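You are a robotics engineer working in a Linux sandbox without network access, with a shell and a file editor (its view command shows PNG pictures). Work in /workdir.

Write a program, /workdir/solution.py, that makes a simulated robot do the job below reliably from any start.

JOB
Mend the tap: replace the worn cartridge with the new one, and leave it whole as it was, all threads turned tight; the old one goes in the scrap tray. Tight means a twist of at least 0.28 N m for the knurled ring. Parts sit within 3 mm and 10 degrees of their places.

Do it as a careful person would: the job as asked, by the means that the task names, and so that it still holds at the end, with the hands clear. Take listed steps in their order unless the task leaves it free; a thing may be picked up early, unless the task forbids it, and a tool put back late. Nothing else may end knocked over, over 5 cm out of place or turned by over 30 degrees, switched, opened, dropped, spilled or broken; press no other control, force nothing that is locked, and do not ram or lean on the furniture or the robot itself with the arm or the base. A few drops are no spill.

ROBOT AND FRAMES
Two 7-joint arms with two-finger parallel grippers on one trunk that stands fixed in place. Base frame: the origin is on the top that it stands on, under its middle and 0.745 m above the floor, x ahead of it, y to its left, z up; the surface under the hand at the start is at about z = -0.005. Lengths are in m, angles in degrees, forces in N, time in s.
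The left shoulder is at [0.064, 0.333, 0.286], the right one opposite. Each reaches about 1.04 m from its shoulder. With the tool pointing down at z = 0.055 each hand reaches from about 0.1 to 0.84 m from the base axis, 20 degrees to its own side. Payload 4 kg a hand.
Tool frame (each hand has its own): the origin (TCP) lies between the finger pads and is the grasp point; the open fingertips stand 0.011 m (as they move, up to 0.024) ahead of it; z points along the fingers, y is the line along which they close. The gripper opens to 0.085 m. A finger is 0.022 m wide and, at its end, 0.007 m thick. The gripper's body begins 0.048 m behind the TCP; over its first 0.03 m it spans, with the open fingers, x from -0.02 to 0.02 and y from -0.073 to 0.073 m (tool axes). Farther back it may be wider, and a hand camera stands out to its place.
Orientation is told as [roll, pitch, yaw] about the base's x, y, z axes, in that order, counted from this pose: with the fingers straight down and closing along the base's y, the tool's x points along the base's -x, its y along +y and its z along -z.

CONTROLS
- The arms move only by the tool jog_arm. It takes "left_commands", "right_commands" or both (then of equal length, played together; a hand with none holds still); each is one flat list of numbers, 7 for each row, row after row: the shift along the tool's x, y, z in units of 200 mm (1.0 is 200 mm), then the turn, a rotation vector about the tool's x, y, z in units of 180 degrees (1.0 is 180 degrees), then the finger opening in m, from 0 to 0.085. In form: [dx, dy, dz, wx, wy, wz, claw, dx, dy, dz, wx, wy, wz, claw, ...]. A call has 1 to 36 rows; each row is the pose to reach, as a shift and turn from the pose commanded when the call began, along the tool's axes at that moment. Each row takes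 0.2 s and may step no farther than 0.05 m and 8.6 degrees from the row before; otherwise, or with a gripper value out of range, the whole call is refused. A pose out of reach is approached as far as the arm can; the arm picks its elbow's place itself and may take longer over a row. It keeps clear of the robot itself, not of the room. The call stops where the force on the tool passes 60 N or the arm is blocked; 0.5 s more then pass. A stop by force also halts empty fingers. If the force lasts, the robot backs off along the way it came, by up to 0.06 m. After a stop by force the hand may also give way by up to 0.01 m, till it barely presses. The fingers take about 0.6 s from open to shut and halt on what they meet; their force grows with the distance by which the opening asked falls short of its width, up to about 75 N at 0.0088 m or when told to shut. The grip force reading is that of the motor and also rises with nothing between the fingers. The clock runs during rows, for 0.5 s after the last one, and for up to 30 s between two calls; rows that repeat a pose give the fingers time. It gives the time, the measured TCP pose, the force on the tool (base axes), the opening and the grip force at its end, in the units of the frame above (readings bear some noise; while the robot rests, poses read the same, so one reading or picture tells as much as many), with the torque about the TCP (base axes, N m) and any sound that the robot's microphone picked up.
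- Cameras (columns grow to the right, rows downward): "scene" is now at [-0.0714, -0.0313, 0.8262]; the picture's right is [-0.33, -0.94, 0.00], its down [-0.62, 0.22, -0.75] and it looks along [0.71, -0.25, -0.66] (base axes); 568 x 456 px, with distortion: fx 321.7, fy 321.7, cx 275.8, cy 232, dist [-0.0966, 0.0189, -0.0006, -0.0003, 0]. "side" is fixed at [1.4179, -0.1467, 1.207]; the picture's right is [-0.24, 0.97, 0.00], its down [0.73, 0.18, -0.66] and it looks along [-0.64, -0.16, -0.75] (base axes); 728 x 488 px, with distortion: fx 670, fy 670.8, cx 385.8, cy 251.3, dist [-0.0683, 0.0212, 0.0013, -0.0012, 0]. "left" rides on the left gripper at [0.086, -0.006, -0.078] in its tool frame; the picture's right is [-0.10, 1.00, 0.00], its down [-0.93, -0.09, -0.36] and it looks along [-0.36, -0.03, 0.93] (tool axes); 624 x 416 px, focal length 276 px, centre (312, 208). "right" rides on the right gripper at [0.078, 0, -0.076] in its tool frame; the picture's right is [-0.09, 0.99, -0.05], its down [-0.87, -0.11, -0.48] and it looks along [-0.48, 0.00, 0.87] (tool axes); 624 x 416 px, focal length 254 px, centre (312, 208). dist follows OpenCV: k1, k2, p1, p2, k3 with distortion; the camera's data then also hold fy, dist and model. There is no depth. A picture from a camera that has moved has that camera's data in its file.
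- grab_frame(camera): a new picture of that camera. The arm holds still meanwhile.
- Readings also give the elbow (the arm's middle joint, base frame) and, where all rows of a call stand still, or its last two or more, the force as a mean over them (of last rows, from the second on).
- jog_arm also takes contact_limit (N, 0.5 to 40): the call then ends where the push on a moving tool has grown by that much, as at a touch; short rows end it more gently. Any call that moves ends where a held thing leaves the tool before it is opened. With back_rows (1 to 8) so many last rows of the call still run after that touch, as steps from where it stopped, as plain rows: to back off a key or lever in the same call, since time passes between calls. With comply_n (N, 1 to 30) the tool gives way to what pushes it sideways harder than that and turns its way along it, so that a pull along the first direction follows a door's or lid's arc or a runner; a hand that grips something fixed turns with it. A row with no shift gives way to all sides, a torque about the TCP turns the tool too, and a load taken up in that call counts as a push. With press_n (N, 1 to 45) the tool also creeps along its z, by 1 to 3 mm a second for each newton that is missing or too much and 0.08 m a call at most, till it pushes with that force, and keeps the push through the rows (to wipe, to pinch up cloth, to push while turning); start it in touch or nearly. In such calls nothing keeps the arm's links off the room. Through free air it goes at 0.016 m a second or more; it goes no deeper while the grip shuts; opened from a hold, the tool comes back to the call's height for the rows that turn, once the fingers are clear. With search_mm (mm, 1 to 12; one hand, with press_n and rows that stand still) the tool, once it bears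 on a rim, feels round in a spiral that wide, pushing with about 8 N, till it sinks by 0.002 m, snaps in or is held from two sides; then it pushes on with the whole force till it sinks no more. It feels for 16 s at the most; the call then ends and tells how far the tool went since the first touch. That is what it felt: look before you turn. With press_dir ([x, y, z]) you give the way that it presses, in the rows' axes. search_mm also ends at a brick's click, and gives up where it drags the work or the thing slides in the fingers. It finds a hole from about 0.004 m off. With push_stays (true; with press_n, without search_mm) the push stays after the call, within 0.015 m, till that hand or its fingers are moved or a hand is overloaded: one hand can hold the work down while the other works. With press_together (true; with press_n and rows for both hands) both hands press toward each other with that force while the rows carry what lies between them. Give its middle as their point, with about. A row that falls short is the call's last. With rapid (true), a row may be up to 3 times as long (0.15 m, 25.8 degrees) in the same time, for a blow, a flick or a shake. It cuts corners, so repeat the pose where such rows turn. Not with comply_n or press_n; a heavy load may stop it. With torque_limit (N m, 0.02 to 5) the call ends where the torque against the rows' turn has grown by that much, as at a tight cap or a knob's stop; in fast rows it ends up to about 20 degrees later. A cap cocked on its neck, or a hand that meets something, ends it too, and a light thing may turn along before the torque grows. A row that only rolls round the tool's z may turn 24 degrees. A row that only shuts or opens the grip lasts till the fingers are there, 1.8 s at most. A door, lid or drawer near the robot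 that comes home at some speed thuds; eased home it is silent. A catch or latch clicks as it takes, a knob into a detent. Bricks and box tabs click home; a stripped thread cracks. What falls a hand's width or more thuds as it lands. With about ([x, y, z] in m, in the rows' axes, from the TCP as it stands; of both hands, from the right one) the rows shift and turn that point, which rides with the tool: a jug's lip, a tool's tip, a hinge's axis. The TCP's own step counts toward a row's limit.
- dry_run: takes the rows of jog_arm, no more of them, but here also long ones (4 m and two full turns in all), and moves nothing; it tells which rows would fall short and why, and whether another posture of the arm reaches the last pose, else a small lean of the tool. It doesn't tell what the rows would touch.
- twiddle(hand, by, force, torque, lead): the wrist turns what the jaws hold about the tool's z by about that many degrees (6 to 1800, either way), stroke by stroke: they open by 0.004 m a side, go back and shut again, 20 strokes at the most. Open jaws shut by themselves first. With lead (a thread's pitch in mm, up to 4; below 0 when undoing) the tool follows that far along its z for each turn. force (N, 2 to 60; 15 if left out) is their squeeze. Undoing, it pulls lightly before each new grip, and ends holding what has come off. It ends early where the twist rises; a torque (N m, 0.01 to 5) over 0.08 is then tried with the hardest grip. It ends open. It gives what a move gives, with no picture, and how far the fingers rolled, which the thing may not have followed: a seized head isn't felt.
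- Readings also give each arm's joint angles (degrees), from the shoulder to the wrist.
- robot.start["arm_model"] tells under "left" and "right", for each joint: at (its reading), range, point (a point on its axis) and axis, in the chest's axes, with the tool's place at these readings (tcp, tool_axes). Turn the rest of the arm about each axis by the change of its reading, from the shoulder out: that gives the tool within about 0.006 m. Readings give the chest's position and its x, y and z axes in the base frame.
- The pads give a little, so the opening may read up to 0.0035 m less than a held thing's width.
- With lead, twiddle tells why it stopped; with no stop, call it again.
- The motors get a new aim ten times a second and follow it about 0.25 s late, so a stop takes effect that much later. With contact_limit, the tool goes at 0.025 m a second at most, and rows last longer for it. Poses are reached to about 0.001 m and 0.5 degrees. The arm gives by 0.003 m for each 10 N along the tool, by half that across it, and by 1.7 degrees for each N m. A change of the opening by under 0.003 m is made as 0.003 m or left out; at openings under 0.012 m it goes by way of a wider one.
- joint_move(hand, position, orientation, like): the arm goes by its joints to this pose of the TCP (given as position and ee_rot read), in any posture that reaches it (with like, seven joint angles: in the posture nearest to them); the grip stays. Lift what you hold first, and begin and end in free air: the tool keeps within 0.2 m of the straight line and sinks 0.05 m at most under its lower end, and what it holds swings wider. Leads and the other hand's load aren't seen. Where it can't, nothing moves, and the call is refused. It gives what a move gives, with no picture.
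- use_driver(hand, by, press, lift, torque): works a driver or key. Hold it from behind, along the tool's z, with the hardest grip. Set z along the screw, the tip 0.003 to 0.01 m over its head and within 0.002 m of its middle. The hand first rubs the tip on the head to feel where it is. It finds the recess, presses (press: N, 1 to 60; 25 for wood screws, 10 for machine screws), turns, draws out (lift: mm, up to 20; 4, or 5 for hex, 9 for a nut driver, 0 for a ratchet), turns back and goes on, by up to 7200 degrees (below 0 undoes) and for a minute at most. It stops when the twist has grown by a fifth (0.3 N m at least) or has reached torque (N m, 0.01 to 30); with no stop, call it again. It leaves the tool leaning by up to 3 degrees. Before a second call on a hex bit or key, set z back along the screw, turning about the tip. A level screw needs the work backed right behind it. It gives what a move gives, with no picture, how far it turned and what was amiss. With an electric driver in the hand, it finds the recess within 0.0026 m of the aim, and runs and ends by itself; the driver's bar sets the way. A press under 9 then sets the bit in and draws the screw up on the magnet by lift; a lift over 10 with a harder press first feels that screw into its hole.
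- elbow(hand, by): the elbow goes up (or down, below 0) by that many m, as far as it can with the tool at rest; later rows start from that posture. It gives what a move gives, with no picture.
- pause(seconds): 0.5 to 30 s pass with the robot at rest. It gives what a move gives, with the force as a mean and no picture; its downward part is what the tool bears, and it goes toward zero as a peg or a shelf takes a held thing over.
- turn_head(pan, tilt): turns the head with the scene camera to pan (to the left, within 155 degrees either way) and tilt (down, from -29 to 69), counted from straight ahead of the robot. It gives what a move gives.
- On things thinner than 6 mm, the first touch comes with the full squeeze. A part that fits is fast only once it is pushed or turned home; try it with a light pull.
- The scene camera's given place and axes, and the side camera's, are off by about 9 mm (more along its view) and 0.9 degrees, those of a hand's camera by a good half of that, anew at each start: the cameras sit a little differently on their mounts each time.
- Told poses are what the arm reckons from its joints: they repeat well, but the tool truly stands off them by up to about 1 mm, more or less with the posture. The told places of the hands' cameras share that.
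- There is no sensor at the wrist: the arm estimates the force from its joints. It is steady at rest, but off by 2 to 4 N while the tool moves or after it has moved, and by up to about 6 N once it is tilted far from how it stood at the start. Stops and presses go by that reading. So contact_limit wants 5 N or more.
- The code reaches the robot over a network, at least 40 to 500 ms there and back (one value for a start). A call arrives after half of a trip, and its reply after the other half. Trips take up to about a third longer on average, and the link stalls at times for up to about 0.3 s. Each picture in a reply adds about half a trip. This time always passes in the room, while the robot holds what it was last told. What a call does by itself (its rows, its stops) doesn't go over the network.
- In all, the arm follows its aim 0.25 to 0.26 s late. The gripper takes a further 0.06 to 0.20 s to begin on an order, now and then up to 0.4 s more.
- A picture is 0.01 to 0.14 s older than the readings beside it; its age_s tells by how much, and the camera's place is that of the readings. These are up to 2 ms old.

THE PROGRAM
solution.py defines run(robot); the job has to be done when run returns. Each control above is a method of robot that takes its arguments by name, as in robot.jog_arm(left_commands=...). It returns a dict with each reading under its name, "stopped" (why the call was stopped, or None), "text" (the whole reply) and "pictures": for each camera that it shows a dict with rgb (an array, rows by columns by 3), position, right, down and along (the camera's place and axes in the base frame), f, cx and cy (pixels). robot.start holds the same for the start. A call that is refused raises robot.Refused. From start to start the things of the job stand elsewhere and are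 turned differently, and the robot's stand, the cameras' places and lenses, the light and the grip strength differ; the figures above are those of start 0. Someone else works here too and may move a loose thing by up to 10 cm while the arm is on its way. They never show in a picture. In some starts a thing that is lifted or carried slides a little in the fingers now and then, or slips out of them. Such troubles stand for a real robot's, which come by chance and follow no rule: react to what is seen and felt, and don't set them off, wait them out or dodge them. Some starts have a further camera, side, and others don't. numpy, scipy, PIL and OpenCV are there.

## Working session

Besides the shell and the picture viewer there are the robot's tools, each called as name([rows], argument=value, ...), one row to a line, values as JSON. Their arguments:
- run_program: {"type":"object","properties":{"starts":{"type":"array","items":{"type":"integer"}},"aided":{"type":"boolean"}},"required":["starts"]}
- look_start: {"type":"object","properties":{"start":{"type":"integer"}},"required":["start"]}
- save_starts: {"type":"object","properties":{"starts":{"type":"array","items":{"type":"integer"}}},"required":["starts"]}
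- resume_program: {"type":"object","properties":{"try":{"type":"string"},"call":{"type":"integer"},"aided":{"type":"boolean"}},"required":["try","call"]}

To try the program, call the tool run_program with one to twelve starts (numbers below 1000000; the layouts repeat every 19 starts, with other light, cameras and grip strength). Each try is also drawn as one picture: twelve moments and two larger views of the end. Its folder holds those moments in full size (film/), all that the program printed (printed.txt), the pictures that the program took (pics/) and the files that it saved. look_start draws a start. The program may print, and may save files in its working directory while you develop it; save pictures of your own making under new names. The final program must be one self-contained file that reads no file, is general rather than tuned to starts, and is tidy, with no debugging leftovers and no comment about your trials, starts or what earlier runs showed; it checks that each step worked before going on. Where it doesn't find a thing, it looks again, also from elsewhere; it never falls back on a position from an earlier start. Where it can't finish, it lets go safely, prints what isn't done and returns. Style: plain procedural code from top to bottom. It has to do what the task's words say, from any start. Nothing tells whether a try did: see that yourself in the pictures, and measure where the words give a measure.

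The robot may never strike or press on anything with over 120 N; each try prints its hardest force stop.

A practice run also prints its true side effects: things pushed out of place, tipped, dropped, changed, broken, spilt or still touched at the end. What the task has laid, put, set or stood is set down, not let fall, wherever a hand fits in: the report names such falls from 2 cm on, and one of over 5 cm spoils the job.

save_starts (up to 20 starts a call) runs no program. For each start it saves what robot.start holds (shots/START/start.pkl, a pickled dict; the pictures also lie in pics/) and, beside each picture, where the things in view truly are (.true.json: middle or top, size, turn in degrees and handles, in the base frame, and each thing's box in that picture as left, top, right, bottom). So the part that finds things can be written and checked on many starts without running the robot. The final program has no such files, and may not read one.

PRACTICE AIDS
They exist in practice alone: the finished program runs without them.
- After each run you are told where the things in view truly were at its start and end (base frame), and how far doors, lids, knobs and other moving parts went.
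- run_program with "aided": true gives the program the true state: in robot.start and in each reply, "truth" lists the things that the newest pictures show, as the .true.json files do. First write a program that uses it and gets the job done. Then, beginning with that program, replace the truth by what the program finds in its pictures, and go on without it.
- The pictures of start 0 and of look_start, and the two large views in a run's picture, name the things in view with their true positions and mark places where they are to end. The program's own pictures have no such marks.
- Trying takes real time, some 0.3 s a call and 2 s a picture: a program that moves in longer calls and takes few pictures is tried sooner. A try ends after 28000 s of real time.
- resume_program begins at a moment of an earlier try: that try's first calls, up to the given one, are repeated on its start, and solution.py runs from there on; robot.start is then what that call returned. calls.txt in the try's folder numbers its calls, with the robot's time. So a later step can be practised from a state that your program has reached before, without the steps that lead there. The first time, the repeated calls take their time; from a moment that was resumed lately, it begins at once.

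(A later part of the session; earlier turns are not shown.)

```bash
cd /workdir && ls && ls runs && cat src/motion.py
```

```text
e1.py
lg.sh
lib0.py
mont.py
pics
runs
shots
solution.py
src
start0
tmp
002_start2
003_start2
004_start2
005_start2
006_start2
007_start2
008_start2
009_start2
010_start2
011_start2
012_start2
013_start2
014_start2
015_start2
016_start2
017_start2
018_start5
from types import SimpleNamespace

import cv2
import numpy as np
from scipy import ndimage
from scipy.optimize import least_squares
from scipy.spatial.transform import Rotation

FINGERS_DOWN = np.diag([-1.0, 1.0, -1.0])
WRIST_TO_TCP = 0.31
WRIST_REACH = (0.28, 0.705)     # comfortable distance of the wrist from the shoulder
SHUT = 0.0


class Trouble(Exception):
    """A step could not be done."""


class Dropped(Trouble):
    """A part has left the fingers."""


# ---------------------------------------------------------------- moving

def heading(degrees):
    return np.array([np.cos(np.radians(degrees)), np.sin(np.radians(degrees))])


def bearing(vector):
    return np.degrees(np.arctan2(vector[1], vector[0]))


def wrap(angle, period=360.0):
    return (angle + period / 2) % period - period / 2


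def at(xy, z):
    return np.array([xy[0], xy[1], z])


def turn(vector):
    return Rotation.from_rotvec(vector, degrees=True).as_matrix()


def ask(job, control, **arguments):
    """Use a control of the robot and keep its readings."""
    job.reply = getattr(job.robot, control)(**arguments)
    job.heard += str(job.reply.get("heard") or "")
    return job.reply


def position(job):
    return np.array(job.reply[job.hand + "_position"])


def axes(job):
    angles = job.reply[job.hand + "_ee_rot"]
    return Rotation.from_euler("xyz", angles, degrees=True).as_matrix() @ FINGERS_DOWN


def force(job):
    return np.array(job.reply[job.hand + "_contact_force"])


def width(job):
    return job.reply[job.hand + "_gripper_width"]


def tool_axes(yaw, lean=(0.0, 0.0, 0.0)):
    """The fingers down, turned by yaw and then leant by a level rotation vector."""
    return turn(lean) @ turn([0, 0, yaw]) @ FINGERS_DOWN


def yaw_and_lean(job):
    now = job.aim[1]
    normal = np.cross([0, 0, -1.0], now[:, 2])
    size = np.linalg.norm(normal)
    lean = normal / max(size, 1e-9) * np.degrees(np.arctan2(size, -now[2, 2]))
    return bearing(-(turn(-lean) @ now)[:, 0]), lean


def shoulder(job, hand=None):
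    points = job.arm_model[hand or job.hand]["point"]
    return np.array(job.reply["chest position"]) + at(points[0], points[1][2])


def outward(job, place):
    return bearing(np.asarray(place)[:2] - shoulder(job)[:2])


def wrist_angle(job, place, yaw):
    """Where in its travel (0 to 360 degrees) the wrist stands with the tool at this yaw."""
    return (yaw - outward(job, place)) % 360


def lean_to_reach(job, place):
    """The least lean of the tool that brings a place within comfortable reach."""
    axis = at(heading(outward(job, place) - 90), 0)
    for angle in sorted(np.arange(-30, 55, 0.5), key=abs):
        wrist = place - WRIST_TO_TCP * tool_axes(0, axis * angle)[:, 2]
        if WRIST_REACH[0] <= np.linalg.norm(wrist - shoulder(job)) <= WRIST_REACH[1]:
            return axis * angle
    raise Trouble("a place is out of reach")


def tip_length(opening):
    """How far the fingertips stand ahead of the TCP; they swing on links as they shut."""
    return np.sqrt(0.05715 ** 2 - (opening / 2 - 0.0049) ** 2) - 0.0325


def twist_between(first, second):
    return Rotation.from_matrix(first.T @ second).as_rotvec(degrees=True)


def between(first, second, share):
    return first[0] + (second[0] - first[0]) * share, first[1] @ turn(twist_between(first[1], second[1]) * share)


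def miss(job, pose):
    """How far the tool stands off a pose, in m and in degrees."""
    return np.linalg.norm(position(job) - pose[0]), np.linalg.norm(twist_between(axes(job), pose[1]))


def jog(job, poses, **options):
    """Play rows through these poses. job.aim follows the pose that the arm was last told."""
    place, frame = job.aim
    numbers = []
    for p, r in poses:
        numbers += [*(frame.T @ (p - place) / 0.2), *(twist_between(frame, r) / 180), job.opening]
    options[job.hand + "_commands"] = [float(n) for n in numbers]
    reply = ask(job, "jog_arm", **options)
    if "out of reach" in reply["text"]:
        job.aim = position(job), axes(job)
    elif reply["stopped"]:
        line = [between(a, b, s) for a, b in zip([job.aim] + poses, poses) for s in np.linspace(0, 1, 40)]
        job.aim = min(line, key=lambda pose: np.hypot(*np.multiply(miss(job, pose), [1000, 1])))
    else:
        job.aim = poses[-1]
    if job.held and width(job) < job.held - 0.004:
        job.held = None
        raise Dropped("a part slipped out of the fingers")
    return reply["stopped"]


def stand(job, count=1, **options):
    return jog(job, [job.aim] * count, **options)


def grip(job, opening):
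    job.opening, job.held = min(opening, 0.085), None
    stand(job)
    return width(job)


def shift(job, way, step, **options):
    """Shift the tool by a way in the base's axes."""
    count = int(np.clip(np.ceil(np.linalg.norm(way) / step), 1, 36))
    return jog(job, [(job.aim[0] + np.array(way) * (i + 1) / count, job.aim[1]) for i in range(count)], **options)


def move(job, place, yaw=None, lean=None, step=0.03, rest=0):
    """Go straight through free air, turning the way that keeps the wrist off its stops."""
    start = job.aim[0]
    start_yaw, start_lean = yaw_and_lean(job)
    yaw = start_yaw if yaw is None else yaw
    lean = lean_to_reach(job, place) if lean is None else np.array(lean, float)
    start_yaw = outward(job, start) + wrist_angle(job, start, start_yaw)
    yaw = outward(job, place) + wrist_angle(job, place, yaw)
    angle = abs(yaw - start_yaw) + np.linalg.norm(lean - start_lean)
    count = int(max(1, np.ceil(np.linalg.norm(place - start) / step), np.ceil(angle / 8.2)))
    poses = [(start + (place - start) * s,
              tool_axes(start_yaw + (yaw - start_yaw) * s, start_lean + (lean - start_lean) * s))
             for s in np.minimum(np.arange(1, count + rest + 1) / count, 1)]
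    for first in range(0, len(poses), 21):
        if jog(job, poses[first:first + 21]):
            raise Trouble("the arm was stopped: " + job.reply["stopped"])
    distance, askew = miss(job, poses[-1])
    if distance > 0.015 or askew > 5:
        job.aim = position(job), axes(job)
        raise Trouble("the arm fell short of a pose")
    job.aim = between(job.aim, (position(job), axes(job)), 1.0 if distance > 0.002 or askew > 1.2 else 0.1)


def move_exactly(job, place, yaw, lean=(0, 0, 0), step=0.02):
    for _ in range(3):
        move(job, place, yaw, lean, step, rest=3)
        distance, askew = miss(job, (place, tool_axes(yaw, lean)))
        if distance < 0.0005 and askew < 0.4:
            return
        job.aim = between(job.aim, (position(job), axes(job)), 0.7)


def roll(job, degrees, sink=0.0, step=22.5, **options):
    """Turn about the tool's own axis (clockwise from above, 180 degrees at most) while sinking."""
    place, frame = job.aim
    shares = np.linspace(0, 1, int(np.ceil(abs(degrees) / step)) + 1)[1:]
    return jog(job, [(place - [0, 0, sink * s], frame @ turn([0, 0, degrees * s])) for s in shares], **options)


def touch_down(job, lowest):
    """Sink gently till something is met; tells whether it was."""
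    for _ in range(4):
        free = force(job)[2]
        if job.aim[0][2] < lowest + 0.001 or not shift(job, [0, 0, lowest - job.aim[0][2]], 0.0025, contact_limit=6):
            return force(job)[2] - free > 3
        met = position(job)[2]
        shift(job, [0, 0, -0.0025], 0.0025)
        if position(job)[2] > met - 0.0012:
            return True
    return True


def press(job, newtons):
    """Lean on what the tool touches, through the arm's own give."""
    for _ in range(6):
        missing = newtons - force(job)[2]
        if missing < 2.5:
            break
        shift(job, [0, 0, -min(missing / 2600, 0.009)], 0.002)


def ease(job):
    """Take the push off, leaving the tool where it is."""
    shift(job, [0, 0, position(job)[2] - job.aim[0][2]], 0.005)
```

```bash
cd /workdir && cat src/debug.py && cat e1.py && cat lg.sh && cat mont.py
```

```text
# ---- development only
import time, pickle, json, sys
_T0=time.time(); _D={'n':0,'pics':0}
class _Spy:
    def __init__(s,robot,limit=700,secs=2400):
        s._r=robot; s.start=robot.start; s.Refused=robot.Refused; s._limit=limit; s._secs=secs; s._log=open('log.txt','w'); s.truth=robot.start.get('truth'); s.last=robot.start
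    def __getattr__(s,name):
        f=getattr(s._r,name)
        def g(**kw):
            if _D['n']-_D.get('n0',0)>s._limit or time.time()-_T0>s._secs: raise SystemExit('budget')
            r=f(**kw)
            if name!='dry_run': _D['n']+=1
            if r.get('truth'): s.truth=r['truth']
            fr=sys._getframe(1); names=[]
            while fr and len(names)<6:
                if fr.f_code.co_name not in('ask','jog','stand','<module>','run','_run_code','_run_module_as_main','<listcomp>'): names.append(fr.f_code.co_name)
                fr=fr.f_back
            who='<'.join(names[:3])
            if name=='grab_frame':
                cam=kw['camera']; pic=dict(r['pictures'][cam]); pic['truth']=r.get('truth'); pic['read']={k:v for k,v in s.last.items() if k not in('pictures','text','truth')}; pic['cam']=cam; pic['who']=who
                pickle.dump(pic,open('p%03d.pkl'%_D['n'],'wb')); line='%d pic %s %s'%(_D['n'],cam,who)
            elif name=='dry_run': line='dry '+r['text'][:200]
            else:
                s.last=r
                h=kw.get('hand') or ('left' if 'left_commands' in kw else 'right')
                ex={k:v for k,v in r.items() if not k.startswith(('left_','right_','chest','head','stopped')) and 'joints allow' not in k and k not in('pictures','text','truth','clock','arm_model')}
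                line=' '.join(map(str,[_D['n'],who,'t',r['clock'],[round(1000*x,1) for x in r[h+'_position']],r[h+'_ee_rot'],'F',r[h+'_contact_force'],'T',r[h+'_torque'],'w',round(1000*r[h+'_gripper_width'],1),(r['stopped'] or '')[:75],ex or ''])).replace(', ',' ')
                line+=' |q '+' '.join('%.0f'%x for x in r[h+'_joint angles'])
                if r.get('truth'): line+=' |'+' '.join('%s:%s/%.0f/%s'%(t['name'].split()[1 if t['name'].startswith('tap') else 0][:4],','.join('%.0f'%(1000*x) for x in t['centre']),t['yaw'],t['tilt']) for t in r['truth'] if 'centre' in t and 'leaf' not in t['name'] and 'board' not in t['name'])
            s._log.write(line+'\n'); s._log.flush()
            return r
        return g
def log(job,*a):
    job.robot._log.write('## '+' '.join(map(str,a))+'\n'); job.robot._log.flush()
def true(job,name):
    for t in job.robot.truth or []:
        if name in t['name']: return t
PITCH=0.0015
def pic(job): job.robot.grab_frame(camera=job.hand)
def tap_true(job):
    t=true(job,'mixer'); a=t['yaw']-90
    return np.array(t['centre'][:2])-0.0352*job.s*heading(a),a
def lift(job,z):
    job.held=width(job)
    shift(job,[0,0,0.018],0.002)
    move(job,at(job.aim[0],z),step=0.015)
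def put(job,q,zlow,yaw=None):
    move(job,at(q,job.aim[0][2]),yaw); pic(job)
    move(job,at(q,zlow+0.008),yaw)
    touch_down(job,zlow-0.008); ease(job); p=position(job); grip(job,width(job)+0.014)
    move(job,p+[0,0,0.045]); pic(job)
    return p
def feel(job,c,z,Y,d):
    for y in (Y-90 if wrist_angle(job,c,Y)>180 else Y+90,Y):
        job.opening=d+0.012
        move_exactly(job,at(c,z),y); grip(job,0); stand(job,2)
        ax=axes(job)[:2,1]; c=c+ax*(ax@(position(job)[:2]-c))
        grip(job,d+0.012)
    return c
def take(job,q,z,Y,d,both=True):
    job.opening=0.085
    move(job,at(q,job.aim[0][2]),Y); 
    y2=Y-90 if wrist_angle(job,q,Y)>180 else Y+90
    move(job,at(q,z+0.045),y2); pic(job); job.opening=d+0.014
    if both:
        move_exactly(job,at(q,z),y2); grip(job,0); grip(job,d+0.014)
    else: move(job,at(q,z+0.045),Y); pic(job)
    move_exactly(job,at(q,z),Y); pic(job); grip(job,0)
def stage(job,name):
    log(job,'STAGE',name,_D['n']); print('STAGE',name,_D['n'],job.reply['clock'],job.heard); job.heard=''
def run(robot):
    robot=_Spy(robot)
    job=SimpleNamespace(robot=robot,hand='right',opening=0.085,heard='',held=None,arm_model=robot.start['arm_model'],reply=robot.start)
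    t=true(job,'dome'); c=np.array(t['centre'][:2]); a=t['yaw']-90; m=true(job,'new')['foot_top_z'][0]
    s=job.s=(true(job,'lever')['foot_top_z'][1]-m)/0.1665
    hands=sorted(['left','right'],key=lambda h:np.linalg.norm(shoulder(job,h)[:2]-c))
    job.hand=hands[1]; job.aim=position(job),axes(job); sg=1 if job.hand=='left' else -1
    az=outward(job,position(job))
    move(job,at(position(job),0.45))
    for b in np.linspace(az,sg*95,4)[1:]: move(job,at(shoulder(job)[:2]+0.38*heading(b),0.45),b+sg*100)
    job.hand=hands[0]; job.aim=position(job),axes(job)
    robot.grab_frame(camera='scene')
    Y=a+180
    move(job,at(position(job),0.42)); move(job,at(c,0.38),Y); ask(job,'elbow',hand=job.hand,by=0.3); pic(job)
    for dy,z in ((-70,0.26),(70,0.22),(0,0.2)):
        move(job,at(c+0.03*heading(a),m+z),outward(job,c)+180+dy); pic(job)
    grip(job,0); move(job,at(c,m+0.2),Y); touch_down(job,m+0.17); ease(job); move(job,at(c,m+0.2),Y); grip(job,0.06)
    stage(job,'lever')
    F=lambda u,v:c+u*heading(a)+v*heading(a+90)
    spots=dict(lever=F(0.02,-0.16),dome=F(0.01,-0.245),ring=F(0.1,-0.245))
    zl=m+0.141*s+tip_length(0.041); zd=m+0.1185*s+tip_length(0.048); zr=m+0.1185*s+tip_length(0.04)
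    move_exactly(job,at(c,zl),Y); grip(job,0); pic(job); lift(job,zl+0.04); pic(job)
    pl=put(job,spots['lever'],zl-0.138*s)
    stage(job,'dome')
    move(job,at(pl,m+0.2)); move(job,at(c,m+0.2),Y); pic(job); c,a=tap_true(job); Y=a+180
    job.opening=0.062; move_exactly(job,at(c,zd),Y); grip(job,0); pic(job); lift(job,zd+0.055); pic(job)
    pd=put(job,spots['dome'],zd-0.115*s)
    stage(job,'ring')
    move(job,at(pd,m+0.2)); move(job,at(c,m+0.2),Y); pic(job); c,a=tap_true(job); Y=a+180
    job.opening=0.055; move(job,at(c,zr+0.02),Y); c=feel(job,c,zr,Y,0.04*s)
    y0=outward(job,c)+180-88; z=zr; turned=0
    move_exactly(job,at(c,z),y0)
    for k in range(14):
        grip(job,0)
        if k==0:
            press(job,15); roll(job,-40,-PITCH*40/360,5); ease(job); roll(job,-136,-PITCH*136/360)
        else: roll(job,-176,-PITCH*176/360)
        z+=PITCH*176/360; turned+=176
        if turned>700:
            z0=position(job)[2]; shift(job,[0,0,0.005],0.0025)
            if position(job)[2]>z0+0.003 and force(job)[2]>-7: break
            ease(job)
        grip(job,0.04*s+0.01); roll(job,176); move(job,at(c,z),y0)
    print('turned',turned)
    lift(job,z+0.055); pic(job)
    pr=put(job,spots['ring'],zr-0.110*s,Y)
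    stage(job,'worn')
    move(job,at(pr,m+0.2)); move(job,at(c,m+0.2),Y); pic(job); c,a=tap_true(job); Y=a+180
    zw=m+0.119*s+tip_length(0.024)
    job.opening=0.04; move(job,at(c,zw+0.03),Y); c=feel(job,c,zw,Y,0.024*s); move_exactly(job,at(c,zw),Y); grip(job,0); pic(job)
    for k in range(5): shift(job,[0,0,0.004],0.002)
    lift(job,zw+0.06); pic(job)
    t=true(job,'tray'); q=np.array(t['top'][:2]); yq=outward(job,q)+180
    pw=put(job,q,zw-0.0785*s+0.004,yq)
    stage(job,'new')
    move(job,at(pw,m+0.2))
    t=true(job,'new'); b=t['yaw']-90; q=np.array(t['centre'][:2])-0.0012*heading(b); job.opening=0.085
    move(job,at(q,m+0.2),outward(job,q)+180); pic(job)
    t=true(job,'new'); b=t['yaw']-90; q=np.array(t['centre'][:2])-0.0012*heading(b)
    L=lean_to_reach(job,at(q,m+0.12))
    if np.linalg.norm(L)>0:
        y=outward(job,q)+180; g=at(q,m+0.046*s)-0.016*tool_axes(0,L)[:,2]
        move(job,g+[0,0,0.06],y,L); pic(job); job.opening=0.04; move_exactly(job,g,y,L); grip(job,0); job.held=width(job)
        d=at(F(0.16,-0.15)-q,0); move(job,g+[0,0,0.04],y,L); move(job,g+[0,0,0.15],y); move(job,g+d+[0,0,0.15],y); move(job,g+d+[0,0,0.008],y,L)
        touch_down(job,g[2]-0.008); ease(job); grip(job,0.04); move(job,g+d+[0,0,0.06],y,L); pic(job)
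        t=true(job,'new'); b=t['yaw']-90; q=np.array(t['centre'][:2])-0.0012*heading(b)
    job.opening=0.085
    for dy in (-110,110):
        move(job,at(q,m+0.125),outward(job,q)+180+dy); pic(job)
    k=min(range(4),key=lambda k:max(abs(wrist_angle(job,q,b+90*k)-180),abs(wrist_angle(job,c,a+90*k)-180)))
    zn=m+0.057*s+tip_length(0.009)
    take(job,q,zn,b+90*k,0.016); lift(job,zn+0.135); pic(job)
    c2,a=tap_true(job); log(job,'felt',c,'true',c2)
    move(job,at(c,zn+0.135),a+90*k); pic(job); move_exactly(job,at(c,zn+0.12*s),a+90*k); pic(job)
    def seat(z,tol):
        touch_down(job,z-0.005)
        if position(job)[2]>z+tol:
            print('search at',position(job)[2]-z)
            ease(job); stand(job,5,press_n=12,search_mm=4); print(job.reply['text'][-300:]); 
            job.aim=position(job)-[0,0,force(job)[2]/2200],job.aim[1]
            touch_down(job,z-0.012)
    seat(zn+0.0785*s,0.004); press(job,15); print('cart seat',position(job)[2]-zn-0.0785*s); ease(job); grip(job,0.04); move(job,at(c,m+0.2)); pic(job)
    stage(job,'ring on'); Y=a+180
    q=np.array(true(job,'ring')['centre'][:2]); z=m+0.009*s+tip_length(0.04)
    take(job,q,z,Y,0.04*s); lift(job,z+0.165); pic(job)
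    y0=outward(job,c)+180+88
    move(job,at(c,z+0.165),y0); pic(job); move_exactly(job,at(c,z+0.137*s),y0); pic(job)
    seat(z+0.1155*s,0.003); press(job,8); z1=position(job)[2]; print('ring start',z1-z-0.11*s); turned=0
    for k in range(12):
        a0=yaw_and_lean(job)[0]
        st=roll(job,176,PITCH*176/360,step=12,torque_limit=0.3); turned+=wrap(a0-yaw_and_lean(job)[0]-90)+90
        z1=position(job)[2]
        ease(job); grip(job,0.04*s+0.01); roll(job,min(-1,wrap(yaw_and_lean(job)[0]-y0+90)-90)); move(job,at(c,max(z1,zr)),y0); 
        if st:
            T0=job.reply[job.hand+'_torque'][2]; print('stop at',turned,z1-z-0.11*s)
            if z1-z-0.11*s<0.0015: break
        grip(job,0); press(job,10)
    grip(job,0); press(job,20)
    for k in range(10):
        roll(job,5,0.00002,2.5); T=[]; lag=[]
        for i in range(4): stand(job); T.append(round(job.reply[job.hand+'_torque'][2]-T0,2)); lag.append(round(float(twist_between(axes(job),job.aim[1])[2]),1))
        print('tight',T,lag,wrap(true(job,'ring')['yaw']-true(job,'mixer')['yaw']),true(job,'mixer')['yaw'])
        if np.mean(T)>0.5: break
    ease(job); grip(job,0.06); move(job,at(c,m+0.2),Y); pic(job); c,a=tap_true(job); Y=a+180
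    move(job,at(c,zr+0.02),Y); c=feel(job,c,zr,Y,0.04*s); move(job,at(c,m+0.2),Y)
    stage(job,'dome on')
    q=np.array(true(job,'dome')['centre'][:2]); z=m+0.0035*s+tip_length(0.048)
    take(job,q,z,Y,0.048*s); lift(job,z+0.165); pic(job)
    move(job,at(c,z+0.165),Y); move_exactly(job,at(c,z+0.135*s),Y); pic(job)
    seat(z+0.115*s,0.006); print('dome touch',position(job)[2]-z-0.115*s); press(job,35); print('dome seat',position(job)[2]-z-0.115*s); ease(job); grip(job,0.065); move(job,at(c,m+0.2)); pic(job)
    stage(job,'lever on')
    t=true(job,'lever'); b=t['yaw']-90; q=np.array(t['centre'][:2])-0.0325*s*heading(b); z=m+0.003*s+tip_length(0.041)
    take(job,q,z,b+180,0.041*s,False); lift(job,z+0.17); pic(job)
    move(job,at(c,z+0.17),Y); move_exactly(job,at(c,z+0.156*s),Y); pic(job)
    seat(z+0.138*s,0.007); print('lever touch',position(job)[2]-z-0.138*s); press(job,35); print('lever seat',position(job)[2]-z-0.138*s); ease(job); grip(job,0.06); move(job,at(c,m+0.22)); pic(job)
    move(job,at(c,m+0.32))
    stage(job,'end')
#!/bin/bash
# lg.sh run from to things
d=$(ls -d runs/$1*); python3 - "$d" "$2" "$3" "$4" <<'P'
import sys,re
d,a,b,th=sys.argv[1:5]; n=0
for l in open(d+'/log.txt'):
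    l=l.rstrip()
    if l[0].isdigit(): n=int(l.split()[0])
    if not int(a)<=n<=int(b): continue
    p=l.split(' |'); o=p[0]
    o=re.sub(r'stopped in row (\d+) \(\w+ hand\): the ',r'STOP\1 ',o).replace('on the tool changed by as much as','')
    if 'q' in th.split(',') and len(p)>1: o+=' '+p[1]
    if len(p)>2: o+=' '+' '.join(x for x in p[2].split() if x.split(':')[0] in th.split(','))
    print(o)
P
import sys,cv2,numpy as np
def mont(ims,cols,out,labels=None,scale=1):
    h=max(i.shape[0] for i in ims);w=max(i.shape[1] for i in ims)
    rows=(len(ims)+cols-1)//cols
    M=np.zeros((rows*h,cols*w,3),np.uint8)
    for k,i in enumerate(ims):
        i=i.copy()
        if labels: cv2.putText(i,str(labels[k]),(5,22),0,0.7,(0,255,255),2)
        M[k//cols*h:k//cols*h+i.shape[0],k%cols*w:k%cols*w+i.shape[1]]=i
    if scale!=1: M=cv2.resize(M,None,fx=scale,fy=scale,interpolation=cv2.INTER_AREA if scale<1 else cv2.INTER_CUBIC)
    cv2.imwrite(out,M)
if __name__=='__main__':
    out=sys.argv[1];cols=int(sys.argv[2]);sc=float(sys.argv[3])
    mont([cv2.imread(f) for f in sys.argv[4:]],cols,out,[f.replace('/pics','').replace('shots/','').replace('.png','')[-24:] for f in sys.argv[4:]],sc)
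```

```bash
cd /workdir && ./lg.sh 018 1 130 mixe | cut -c1-215
```

```text
1 move t 1.0 [367.5 79.7 450.3] [0.0 0.0 0.1] F [0.4 1.0 -0.5] T [0.03 0.03 -0.04] w 85.1   
2 move t 4.1 [438.6 367.1 450.4] [-0.1 0.3 105.6] F [0.2 0.7 0.0] T [0.03 -0.13 0.03] w 85.1   
3 move t 7.5 [304.2 621.1 450.0] [-0.3 0.0 150.2] F [-1.5 -1.0 1.9] T [0.26 -0.2 0.04] w 85.1   
4 move t 10.0 [27.2 708.1 451.0] [0.1 0.0 -165.0] F [-0.9 0.0 -1.5] T [0.23 -0.17 0.05] w 85.1   
5 pic scene
6 move t 10.9 [317.9 -201.5 420.0] [0.0 -0.1 0.1] F [-0.1 1.6 0.6] T [-0.3 -0.17 -0.19] w 85.1   
7 move t 15.7 [482.6 -125.1 385.3] [0.3 0.2 -168.2] F [-0.5 -0.2 1.7] T [-0.13 -0.32 -0.08] w 85.1   mixe:540,-121,54/78/0
8 move t 16.8 [506.6 -114.0 379.9] [0.2 -0.2 167.9] F [-1.5 -0.5 0.1] T [0.03 -0.28 -0.01] w 85.1   mixe:540,-121,54/78/0
9  t 19.1 [506.1 -113.7 380.2] [0.1 -0.1 168.1] F [0.2 -0.1 0.5] T [0.07 -0.36 -0.08] w 85.1  {'right hand out of reach approached as far as the arm can': 'row 1'} mixe:540,-121,54/78/0
10 pic right pic
11 move t 20.8 [536.2 -120.1 257.0] [0.2 0.1 135.9] F [-1.7 -1.7 2.8] T [0.08 -0.39 -0.04] w 85.1   mixe:540,-121,54/78/0
12 pic right pic
13 move t 25.1 [536.1 -120.3 217.2] [0.1 0.1 -83.8] F [0.2 -0.7 2.4] T [-0.06 -0.19 0.03] w 85.1   mixe:540,-121,54/78/0
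14 pic right pic
15 move t 27.5 [535.7 -119.3 197.1] [-0.2 0.2 -154.0] F [0.9 -0.5 2.3] T [0.18 -0.24 -0.04] w 85.1   mixe:540,-121,54/78/0
16 pic right pic
17 grip t 29.0 [535.2 -119.4 197.5] [-0.2 0.1 -154.1] F [-0.5 -0.4 1.5] T [-0.08 -0.26 -0.03] w 0.0   mixe:540,-121,54/78/0
18 move t 30.6 [506.3 -112.9 197.2] [-0.1 0.2 167.8] F [0.7 -1.1 0.2] T [0.02 0.1 -0.11] w 0.0   mixe:540,-121,54/78/0
19 shift<touch_down t 32.9 [506.3 -113.2 181.0] [0.0 0.1 168.0] F [0.3 -0.2 4.4] T [-0.15 0.04 -0.11] w 0.0 STOP9 force    mixe:540,-121,54/78/0
20 shift<touch_down t 33.8 [506.4 -113.1 180.9] [-0.1 0.1 168.0] F [-0.2 -0.4 7.3] T [-0.15 0.08 -0.1] w 0.0   mixe:540,-121,54/78/0
21 shift<ease t 34.5 [506.4 -113.1 181.0] [0.0 0.1 168.0] F [0.7 0.1 4.0] T [-0.16 0.04 -0.11] w 0.0   mixe:540,-121,54/78/0
22 move t 35.3 [506.1 -112.6 197.2] [-0.1 0.2 168.0] F [-0.9 -0.8 0.3] T [-0.04 -0.27 -0.19] w 0.0   mixe:540,-121,54/78/0
23 grip t 36.6 [506.5 -112.7 196.3] [-0.1 0.2 168.0] F [0.0 0.2 0.3] T [-0.16 -0.17 -0.02] w 60.5   mixe:540,-121,54/78/0
## STAGE lever 23
24 move<move_exactly t 38.2 [506.0 -112.9 157.9] [-0.1 0.2 168.0] F [-0.5 -0.1 2.5] T [-0.18 -0.14 -0.09] w 60.5   mixe:540,-121,54/78/0
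25 grip t 39.9 [506.0 -113.1 158.1] [0.0 0.2 168.0] F [-1.4 0.2 2.0] T [-0.09 -0.29 -0.13] w 40.8   mixe:540,-121,54/78/0
26 pic right pic
27 shift<lift t 42.4 [506.5 -112.9 176.2] [0.0 0.2 168.0] F [-0.4 0.0 0.0] T [-0.09 -0.27 -0.06] w 40.8  {'heard': 'pop'} mixe:540,-121,54/78/0
28 move<lift t 43.3 [505.9 -113.3 198.5] [0.0 0.2 168.0] F [-1.3 -0.7 0.5] T [-0.02 -0.29 -0.05] w 40.8   mixe:540,-121,54/78/0
29 pic right pic
30 move<put t 45.2 [491.9 -273.8 198.1] [-0.1 0.2 168.0] F [-1.1 0.5 1.8] T [-0.14 -0.12 -0.1] w 40.8   mixe:540,-121,54/78/0
31 pic right pic<put
32 move<put t 47.0 [492.1 -273.7 30.0] [0.0 -0.1 167.9] F [-1.6 -0.6 2.9] T [0.01 -0.45 0.05] w 40.8   mixe:540,-121,54/78/0
33 shift<touch_down<put t 49.0 [491.8 -273.8 21.7] [0.0 0.1 168.0] F [0.2 -1.1 2.5] T [0.0 -0.11 -0.06] w 40.8 STOP7 force    mixe:540,-121,54/78/0
34 shift<touch_down<put t 49.8 [492.0 -273.7 21.7] [0.0 0.1 168.0] F [-0.6 -0.6 7.1] T [-0.08 -0.1 -0.06] w 40.8   mixe:540,-121,54/78/0
35 shift<ease<put t 50.6 [492.1 -273.7 21.7] [0.0 0.1 168.0] F [0.4 -0.9 2.2] T [-0.03 -0.11 -0.05] w 40.8   mixe:540,-121,54/78/0
36 grip<put t 51.5 [492.1 -273.7 21.6] [0.0 0.1 168.0] F [0.4 -0.9 2.0] T [0.0 -0.12 -0.05] w 55.2   mixe:540,-121,54/78/0
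37 move<put t 52.5 [491.9 -273.7 66.9] [0.0 0.2 168.0] F [-0.1 -0.8 2.1] T [0.1 -0.16 -0.02] w 55.2   mixe:540,-121,54/78/0
38 pic right pic<put
## STAGE dome 38
39 move t 54.1 [492.2 -274.3 197.1] [0.0 0.0 167.9] F [-1.0 -0.4 1.7] T [0.02 -0.15 -0.26] w 55.2   mixe:540,-121,54/78/0
40 move t 55.9 [506.4 -112.6 196.8] [0.1 0.0 167.9] F [-0.5 -0.7 0.5] T [0.07 -0.22 0.1] w 55.2   mixe:540,-121,54/78/0
41 pic right pic
42 move<move_exactly t 58.0 [506.4 -113.8 134.9] [0.1 -0.1 167.9] F [-1.2 -0.7 1.9] T [0.11 -0.36 -0.11] w 62.1   mixe:540,-121,54/78/0
43 grip t 59.6 [506.5 -114.3 135.2] [-0.1 -0.1 168.0] F [-1.7 -0.9 0.2] T [-0.04 -0.39 0.03] w 47.7  {'heard': 'pop'} mixe:540,-121,54/78/0
44 pic right pic
45 shift<lift t 62.2 [506.2 -114.1 153.0] [-0.1 0.0 168.0] F [-0.8 -0.6 0.1] T [0.07 -0.19 -0.14] w 47.7   mixe:540,-121,54/78/0
46 move<lift t 63.3 [505.8 -113.9 190.3] [-0.1 0.0 168.0] F [1.3 -0.1 2.0] T [-0.14 0.03 -0.11] w 47.7   mixe:540,-121,54/78/0
47 pic right pic
48 move<put t 65.8 [464.5 -355.1 190.0] [-0.1 -0.1 167.9] F [-1.2 0.9 2.4] T [-0.22 -0.13 0.09] w 47.7   mixe:540,-121,54/78/0
49 pic right pic<put
50 move<put t 67.8 [464.5 -354.9 29.7] [0.1 0.0 167.9] F [1.1 0.3 2.0] T [-0.25 0.11 -0.09] w 47.7   mixe:540,-121,54/78/0
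51 shift<touch_down<put t 69.6 [465.1 -355.0 21.6] [0.0 0.0 167.9] F [-1.0 -0.1 1.9] T [-0.16 -0.2 0.15] w 47.7 STOP6 force    mixe:540,-121,54/78/0
52 shift<touch_down<put t 70.4 [465.3 -355.0 21.6] [-0.1 0.0 168.0] F [-1.3 -0.3 5.9] T [-0.22 -0.16 0.15] w 47.7   mixe:540,-121,54/78/0
53 shift<ease<put t 71.2 [465.1 -355.0 21.7] [0.0 0.0 167.9] F [-0.5 0.2 2.1] T [-0.1 -0.26 -0.13] w 47.7   mixe:540,-121,54/78/0
54 grip<put t 72.3 [465.0 -355.0 21.6] [0.1 0.0 167.9] F [-0.7 0.1 1.7] T [-0.02 -0.27 -0.16] w 61.6   mixe:540,-121,54/78/0
55 move<put t 73.3 [465.4 -355.4 67.3] [0.0 0.1 167.9] F [-1.1 -0.4 0.2] T [-0.12 -0.24 0.0] w 61.6   mixe:540,-121,54/78/0
56 pic right pic<put
## STAGE ring 56
57 move t 75.1 [465.4 -355.0 196.7] [0.1 0.1 167.9] F [-1.5 0.0 -0.3] T [0.05 -0.35 -0.21] w 61.6   mixe:540,-121,54/78/0
58 move t 77.5 [505.6 -113.6 196.4] [0.3 0.0 167.9] F [-0.9 -1.0 0.6] T [0.24 -0.35 -0.16] w 61.6   mixe:540,-121,54/78/0
59 pic right pic
60 move t 78.5 [506.0 -114.1 155.7] [0.1 0.0 167.9] F [-1.0 -0.4 2.5] T [-0.06 -0.28 -0.11] w 55.7   mixe:540,-121,54/78/0
61 move<move_exactly<feel t 81.9 [505.8 -114.2 136.7] [0.1 -0.2 -101.8] F [0.2 -0.5 1.5] T [0.02 -0.16 -0.2] w 51.5   mixe:540,-121,54/78/0
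62 move<move_exactly<feel t 83.3 [506.0 -113.4 135.6] [0.0 0.3 -101.9] F [-0.7 -0.8 2.4] T [0.22 -0.29 -0.13] w 51.5   mixe:540,-121,54/78/0
63 move<move_exactly<feel t 84.6 [506.1 -114.1 136.7] [0.1 -0.2 -102.4] F [0.1 -0.2 -0.1] T [0.04 -0.17 -0.05] w 51.5   mixe:540,-121,54/78/0
64 grip<feel t 86.1 [506.0 -114.1 136.7] [0.1 -0.2 -102.4] F [-0.1 -0.1 -0.1] T [-0.01 -0.55 -0.19] w 39.7   mixe:540,-121,54/78/0
65 feel t 87.1 [506.0 -114.2 136.7] [0.1 -0.2 -102.3] F [-0.1 -0.5 1.5] T [0.11 0.19 0.09] w 39.7   mixe:540,-121,54/78/0
66 grip<feel t 88.2 [506.1 -114.2 136.7] [0.1 -0.2 -102.3] F [0.1 -0.3 -0.1] T [0.05 -0.17 -0.06] w 52.0   mixe:540,-121,54/78/0
67 move<move_exactly<feel t 91.6 [505.8 -113.6 136.2] [0.1 0.0 168.2] F [0.1 -0.8 2.8] T [-0.12 -0.15 -0.18] w 52.0   mixe:540,-121,54/78/0
68 grip<feel t 92.5 [505.9 -113.1 136.4] [0.0 0.0 168.2] F [-0.5 1.0 2.3] T [0.34 -0.2 -0.22] w 40.0   mixe:540,-121,54/78/0
69 feel t 93.5 [505.9 -113.2 136.4] [0.0 0.0 168.2] F [-0.6 2.2 2.8] T [-0.14 -0.14 -0.28] w 40.0   mixe:540,-121,54/78/0
70 grip<feel t 94.5 [506.1 -113.9 136.3] [-0.1 0.0 168.2] F [-0.3 1.0 2.4] T [-0.19 -0.13 -0.17] w 52.0   mixe:540,-121,54/78/0
71 move<move_exactly t 97.1 [505.9 -113.4 136.2] [-0.2 -0.2 117.9] F [0.5 0.0 1.0] T [-0.19 -0.18 -0.04] w 52.0   mixe:540,-121,54/78/0
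72 grip t 99.1 [506.0 -113.4 136.4] [-0.2 -0.2 117.8] F [0.7 -0.5 1.4] T [-0.06 -0.37 0.0] w 40.8   mixe:540,-121,54/78/0
73 shift<press t 100.3 [506.0 -113.4 136.4] [-0.2 -0.3 117.8] F [-1.9 -1.1 10.8] T [-0.24 -0.04 -0.05] w 40.8   mixe:540,-121,54/78/0
74 shift<press t 101.0 [506.0 -113.4 136.3] [-0.3 -0.3 117.8] F [-3.4 -1.6 13.8] T [-0.18 -0.3 -0.16] w 40.8   mixe:540,-121,54/78/0
75 roll t 103.2 [506.2 -113.3 136.3] [0.0 -0.2 157.8] F [-4.8 -2.9 16.3] T [0.19 -0.19 -0.2] w 40.8   mixe:540,-121,54/78/0
76 shift<ease t 104.2 [506.2 -113.3 136.4] [0.0 -0.2 157.9] F [-0.7 -1.4 2.9] T [0.31 -0.29 -0.19] w 40.8   mixe:540,-121,54/78/0
77 roll t 106.3 [506.5 -113.3 136.9] [0.1 0.2 -65.8] F [-1.4 2.1 2.2] T [0.06 -0.37 -0.16] w 40.8   mixe:540,-121,54/78/0
78 grip t 107.5 [506.6 -113.3 136.9] [0.1 0.3 -65.8] F [-0.9 0.1 0.8] T [0.04 -0.3 -0.09] w 49.9   mixe:540,-121,54/78/0
79 roll t 110.9 [506.6 -113.8 136.5] [0.0 0.1 117.9] F [-0.4 -0.1 0.5] T [0.0 -0.3 -0.06] w 49.9   mixe:540,-121,54/78/0
80 move t 112.4 [506.6 -113.7 136.6] [0.0 0.1 117.9] F [-0.3 -0.1 0.5] T [0.0 -0.3 -0.05] w 49.9   mixe:540,-121,54/78/0
81 grip t 113.9 [506.1 -113.1 137.1] [0.1 0.1 117.9] F [-0.2 -1.1 1.9] T [0.12 -0.22 -0.03] w 41.3   mixe:540,-121,54/78/0
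82 roll t 116.7 [506.4 -113.1 137.7] [0.3 0.0 -65.8] F [-1.6 0.4 0.4] T [0.27 -0.29 -0.27] w 41.3   mixe:540,-121,54/78/0
83 grip t 117.7 [506.7 -113.3 137.9] [-0.2 0.3 -66.2] F [-1.4 -1.9 2.6] T [0.29 -0.42 -0.12] w 49.9   mixe:540,-121,54/78/0
84 roll t 120.5 [506.6 -112.7 137.4] [-0.1 -0.2 117.9] F [0.8 -1.3 -0.2] T [0.19 -0.1 0.08] w 49.9   mixe:540,-121,54/78/0
85 move t 121.3 [506.6 -113.0 137.4] [-0.2 -0.2 118.0] F [1.2 -1.5 0.6] T [0.21 -0.03 0.04] w 49.9   mixe:540,-121,54/78/0
86 grip t 123.0 [506.2 -113.2 137.6] [-0.1 -0.2 118.0] F [0.2 -0.3 1.5] T [0.02 -0.15 0.04] w 41.3   mixe:540,-121,54/78/0
87 roll t 125.7 [506.6 -113.8 138.3] [0.2 0.3 -65.8] F [-2.3 2.8 2.2] T [-0.31 -0.41 -0.08] w 41.3   mixe:540,-121,54/78/0
88 grip t 126.8 [506.8 -113.7 138.3] [-0.2 0.3 -65.9] F [-0.7 -0.3 2.9] T [-0.15 -0.28 -0.26] w 49.9   mixe:540,-121,54/78/0
89 roll t 129.7 [506.7 -112.4 138.0] [-0.2 -0.3 117.9] F [-0.1 -0.4 1.8] T [-0.01 -0.21 0.18] w 49.9   mixe:540,-121,54/78/0
90 move t 130.4 [506.8 -112.9 138.1] [-0.2 -0.3 118.1] F [-0.3 -0.4 1.8] T [0.05 -0.15 0.11] w 49.9   mixe:540,-121,54/78/0
91 grip t 132.1 [506.1 -112.8 138.2] [-0.1 0.1 118.1] F [1.3 0.2 1.3] T [0.04 0.0 -0.23] w 40.8   mixe:540,-121,54/78/0
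92 roll t 134.8 [506.5 -113.7 139.2] [0.2 -0.1 -65.6] F [-2.7 1.9 2.2] T [0.1 -0.38 -0.08] w 40.8   mixe:540,-121,54/78/0
93 shift t 135.7 [506.6 -113.7 139.2] [0.0 0.0 -65.5] F [-0.6 3.4 -7.0] T [0.12 -0.42 -0.03] w 40.8   mixe:540,-121,54/78/0
94 shift<ease t 136.7 [506.6 -113.7 139.2] [0.0 0.0 -65.8] F [-2.9 1.2 2.3] T [0.19 -0.4 -0.05] w 40.8   mixe:540,-121,54/78/0
95 grip t 137.7 [506.0 -113.2 139.3] [0.0 0.0 -65.9] F [-0.4 -0.7 1.1] T [-0.03 -0.12 0.01] w 49.6   mixe:540,-121,54/78/0
96 roll t 140.5 [506.6 -112.5 139.1] [0.0 -0.1 117.9] F [-1.2 -1.5 2.3] T [0.18 -0.44 -0.14] w 49.6   mixe:540,-121,54/78/0
97 move t 141.2 [506.6 -113.0 139.1] [0.1 -0.1 118.0] F [-1.2 -1.0 2.4] T [0.05 -0.39 -0.13] w 49.6   mixe:540,-121,54/78/0
98 grip t 142.7 [506.3 -113.1 139.1] [0.1 -0.1 118.1] F [-2.9 -1.9 3.3] T [0.13 -0.51 -0.13] w 40.3   mixe:540,-121,54/78/0
99 roll t 145.4 [506.3 -113.4 140.3] [0.2 0.1 -66.0] F [-3.0 2.2 2.2] T [-0.29 -0.57 -0.15] w 40.0   mixe:540,-121,54/78/0
100 shift t 146.3 [506.3 -113.4 140.4] [0.0 0.1 -66.2] F [-0.3 3.2 -7.6] T [-0.3 -0.6 -0.07] w 40.0   mixe:540,-121,54/78/0
101 shift<ease t 147.1 [506.3 -113.4 140.4] [0.0 0.1 -66.2] F [-2.3 1.1 1.6] T [-0.34 -0.5 -0.08] w 40.0   mixe:540,-121,54/78/0
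102 grip t 148.1 [506.5 -113.4 140.5] [0.1 0.1 -66.2] F [-2.0 0.6 2.6] T [-0.18 -0.53 -0.07] w 49.9   mixe:540,-121,54/78/0
103 roll t 150.9 [505.8 -112.9 140.6] [0.0 -0.3 118.1] F [-1.4 0.6 0.5] T [-0.03 -0.31 -0.23] w 49.9   mixe:540,-121,54/78/0
104 move t 151.9 [505.9 -113.4 140.8] [0.0 -0.3 117.8] F [-2.0 0.1 0.7] T [-0.05 -0.47 -0.05] w 49.9   mixe:540,-121,54/78/0
105 grip t 153.5 [506.0 -113.3 140.7] [0.0 -0.3 117.7] F [-2.1 0.0 1.0] T [-0.06 -0.46 -0.05] w 40.0   mixe:540,-121,54/78/0
106 roll t 156.2 [506.4 -113.0 141.0] [0.2 0.1 -65.9] F [-3.2 0.1 1.0] T [0.0 -0.51 0.05] w 40.0   mixe:540,-121,54/78/0
107 shift t 157.2 [506.4 -113.0 141.1] [0.1 0.1 -66.1] F [-1.2 1.2 -9.5] T [0.06 -0.54 0.02] w 40.0   mixe:540,-121,54/78/0
108 shift<ease t 158.0 [506.4 -113.0 141.1] [0.1 0.1 -66.1] F [-3.1 -0.8 1.1] T [0.03 -0.46 0.03] w 40.0   mixe:540,-121,54/78/0
109 grip t 158.9 [506.6 -112.9 141.3] [0.1 0.1 -66.1] F [-0.9 -0.9 0.9] T [0.11 -0.27 0.07] w 49.9   mixe:540,-121,54/78/0
110 roll t 161.8 [506.7 -112.7 141.3] [-0.1 -0.2 118.1] F [-0.1 0.6 0.9] T [-0.2 -0.16 0.04] w 49.9   mixe:540,-121,54/78/0
111 move t 162.5 [506.7 -113.2 141.2] [0.0 -0.2 118.3] F [-0.5 0.6 0.1] T [-0.19 -0.24 0.02] w 49.9   mixe:540,-121,54/78/0
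112 grip t 164.4 [506.3 -113.4 140.6] [0.2 -0.2 117.9] F [0.2 0.5 2.1] T [-0.02 -0.1 -0.03] w 40.3   mixe:540,-121,54/78/0
113 roll t 167.1 [506.7 -113.5 141.2] [0.0 0.1 -65.9] F [-2.0 0.6 1.3] T [-0.09 -0.34 -0.1] w 40.0   mixe:540,-121,54/78/0
114 shift t 168.0 [506.3 -113.9 145.8] [-0.1 0.1 -66.0] F [0.4 -1.6 0.1] T [0.11 -0.02 -0.2] w 40.0   mixe:540,-121,54/78/0
115 shift<lift t 170.4 [506.3 -113.2 164.2] [-0.1 0.1 -66.0] F [-0.4 0.7 -0.2] T [-0.17 -0.23 -0.05] w 40.0   mixe:540,-121,54/78/0
116 move<lift t 171.6 [506.1 -113.9 196.4] [-0.1 0.2 -66.0] F [-0.6 -0.1 -0.1] T [-0.07 -0.09 -0.08] w 40.0   mixe:540,-121,54/78/0
117 pic right pic
118 move<put t 175.4 [553.0 -373.9 195.5] [-0.2 -0.2 167.8] F [-1.0 -0.9 0.6] T [0.07 -0.24 -0.01] w 40.0   mixe:540,-121,54/78/0
119 pic right pic<put
120 move<put t 178.0 [552.8 -373.3 36.5] [-0.1 -0.2 168.1] F [-0.8 0.0 0.7] T [-0.07 -0.19 0.0] w 40.0   mixe:540,-121,54/78/0
121 shift<touch_down<put t 179.8 [552.8 -373.3 27.6] [-0.1 -0.2 168.1] F [-0.3 -0.8 2.9] T [0.05 0.04 -0.01] w 40.0 STOP6 force    mixe:540,-121,54/78/0
122 shift<touch_down<put t 180.6 [552.8 -373.3 27.6] [0.0 -0.1 168.0] F [-1.4 -0.6 6.4] T [-0.02 0.08 -0.03] w 40.0   mixe:540,-121,54/78/0
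123 shift<ease<put t 182.1 [552.8 -373.4 27.6] [0.0 -0.1 168.0] F [-1.2 -0.4 4.6] T [-0.09 0.06 -0.14] w 40.0   mixe:540,-121,54/78/0
124 grip<put t 183.3 [552.9 -373.4 26.6] [0.0 -0.1 168.1] F [-0.8 -0.5 1.8] T [0.02 -0.2 -0.17] w 54.1   mixe:540,-121,54/78/0
125 move<put t 184.3 [552.7 -373.6 72.7] [0.0 0.0 168.0] F [-0.2 0.3 0.7] T [-0.25 -0.23 -0.1] w 54.1   mixe:540,-121,54/78/0
126 pic right pic<put
## STAGE worn 126
127 move t 186.0 [552.5 -373.5 196.1] [0.0 -0.1 168.0] F [-0.9 -0.4 1.1] T [-0.14 -0.16 0.01] w 54.1   mixe:540,-121,54/78/0
128 move t 188.4 [506.6 -113.2 196.0] [0.1 -0.1 168.0] F [-0.5 0.0 1.3] T [-0.02 -0.19 0.01] w 54.1   mixe:540,-121,54/78/0
129 pic right pic
130 move t 189.8 [505.9 -113.6 167.7] [0.0 -0.1 168.1] F [-1.5 -0.7 1.7] T [0.03 -0.4 -0.08] w 40.0   mixe:540,-121,54/78/0
```

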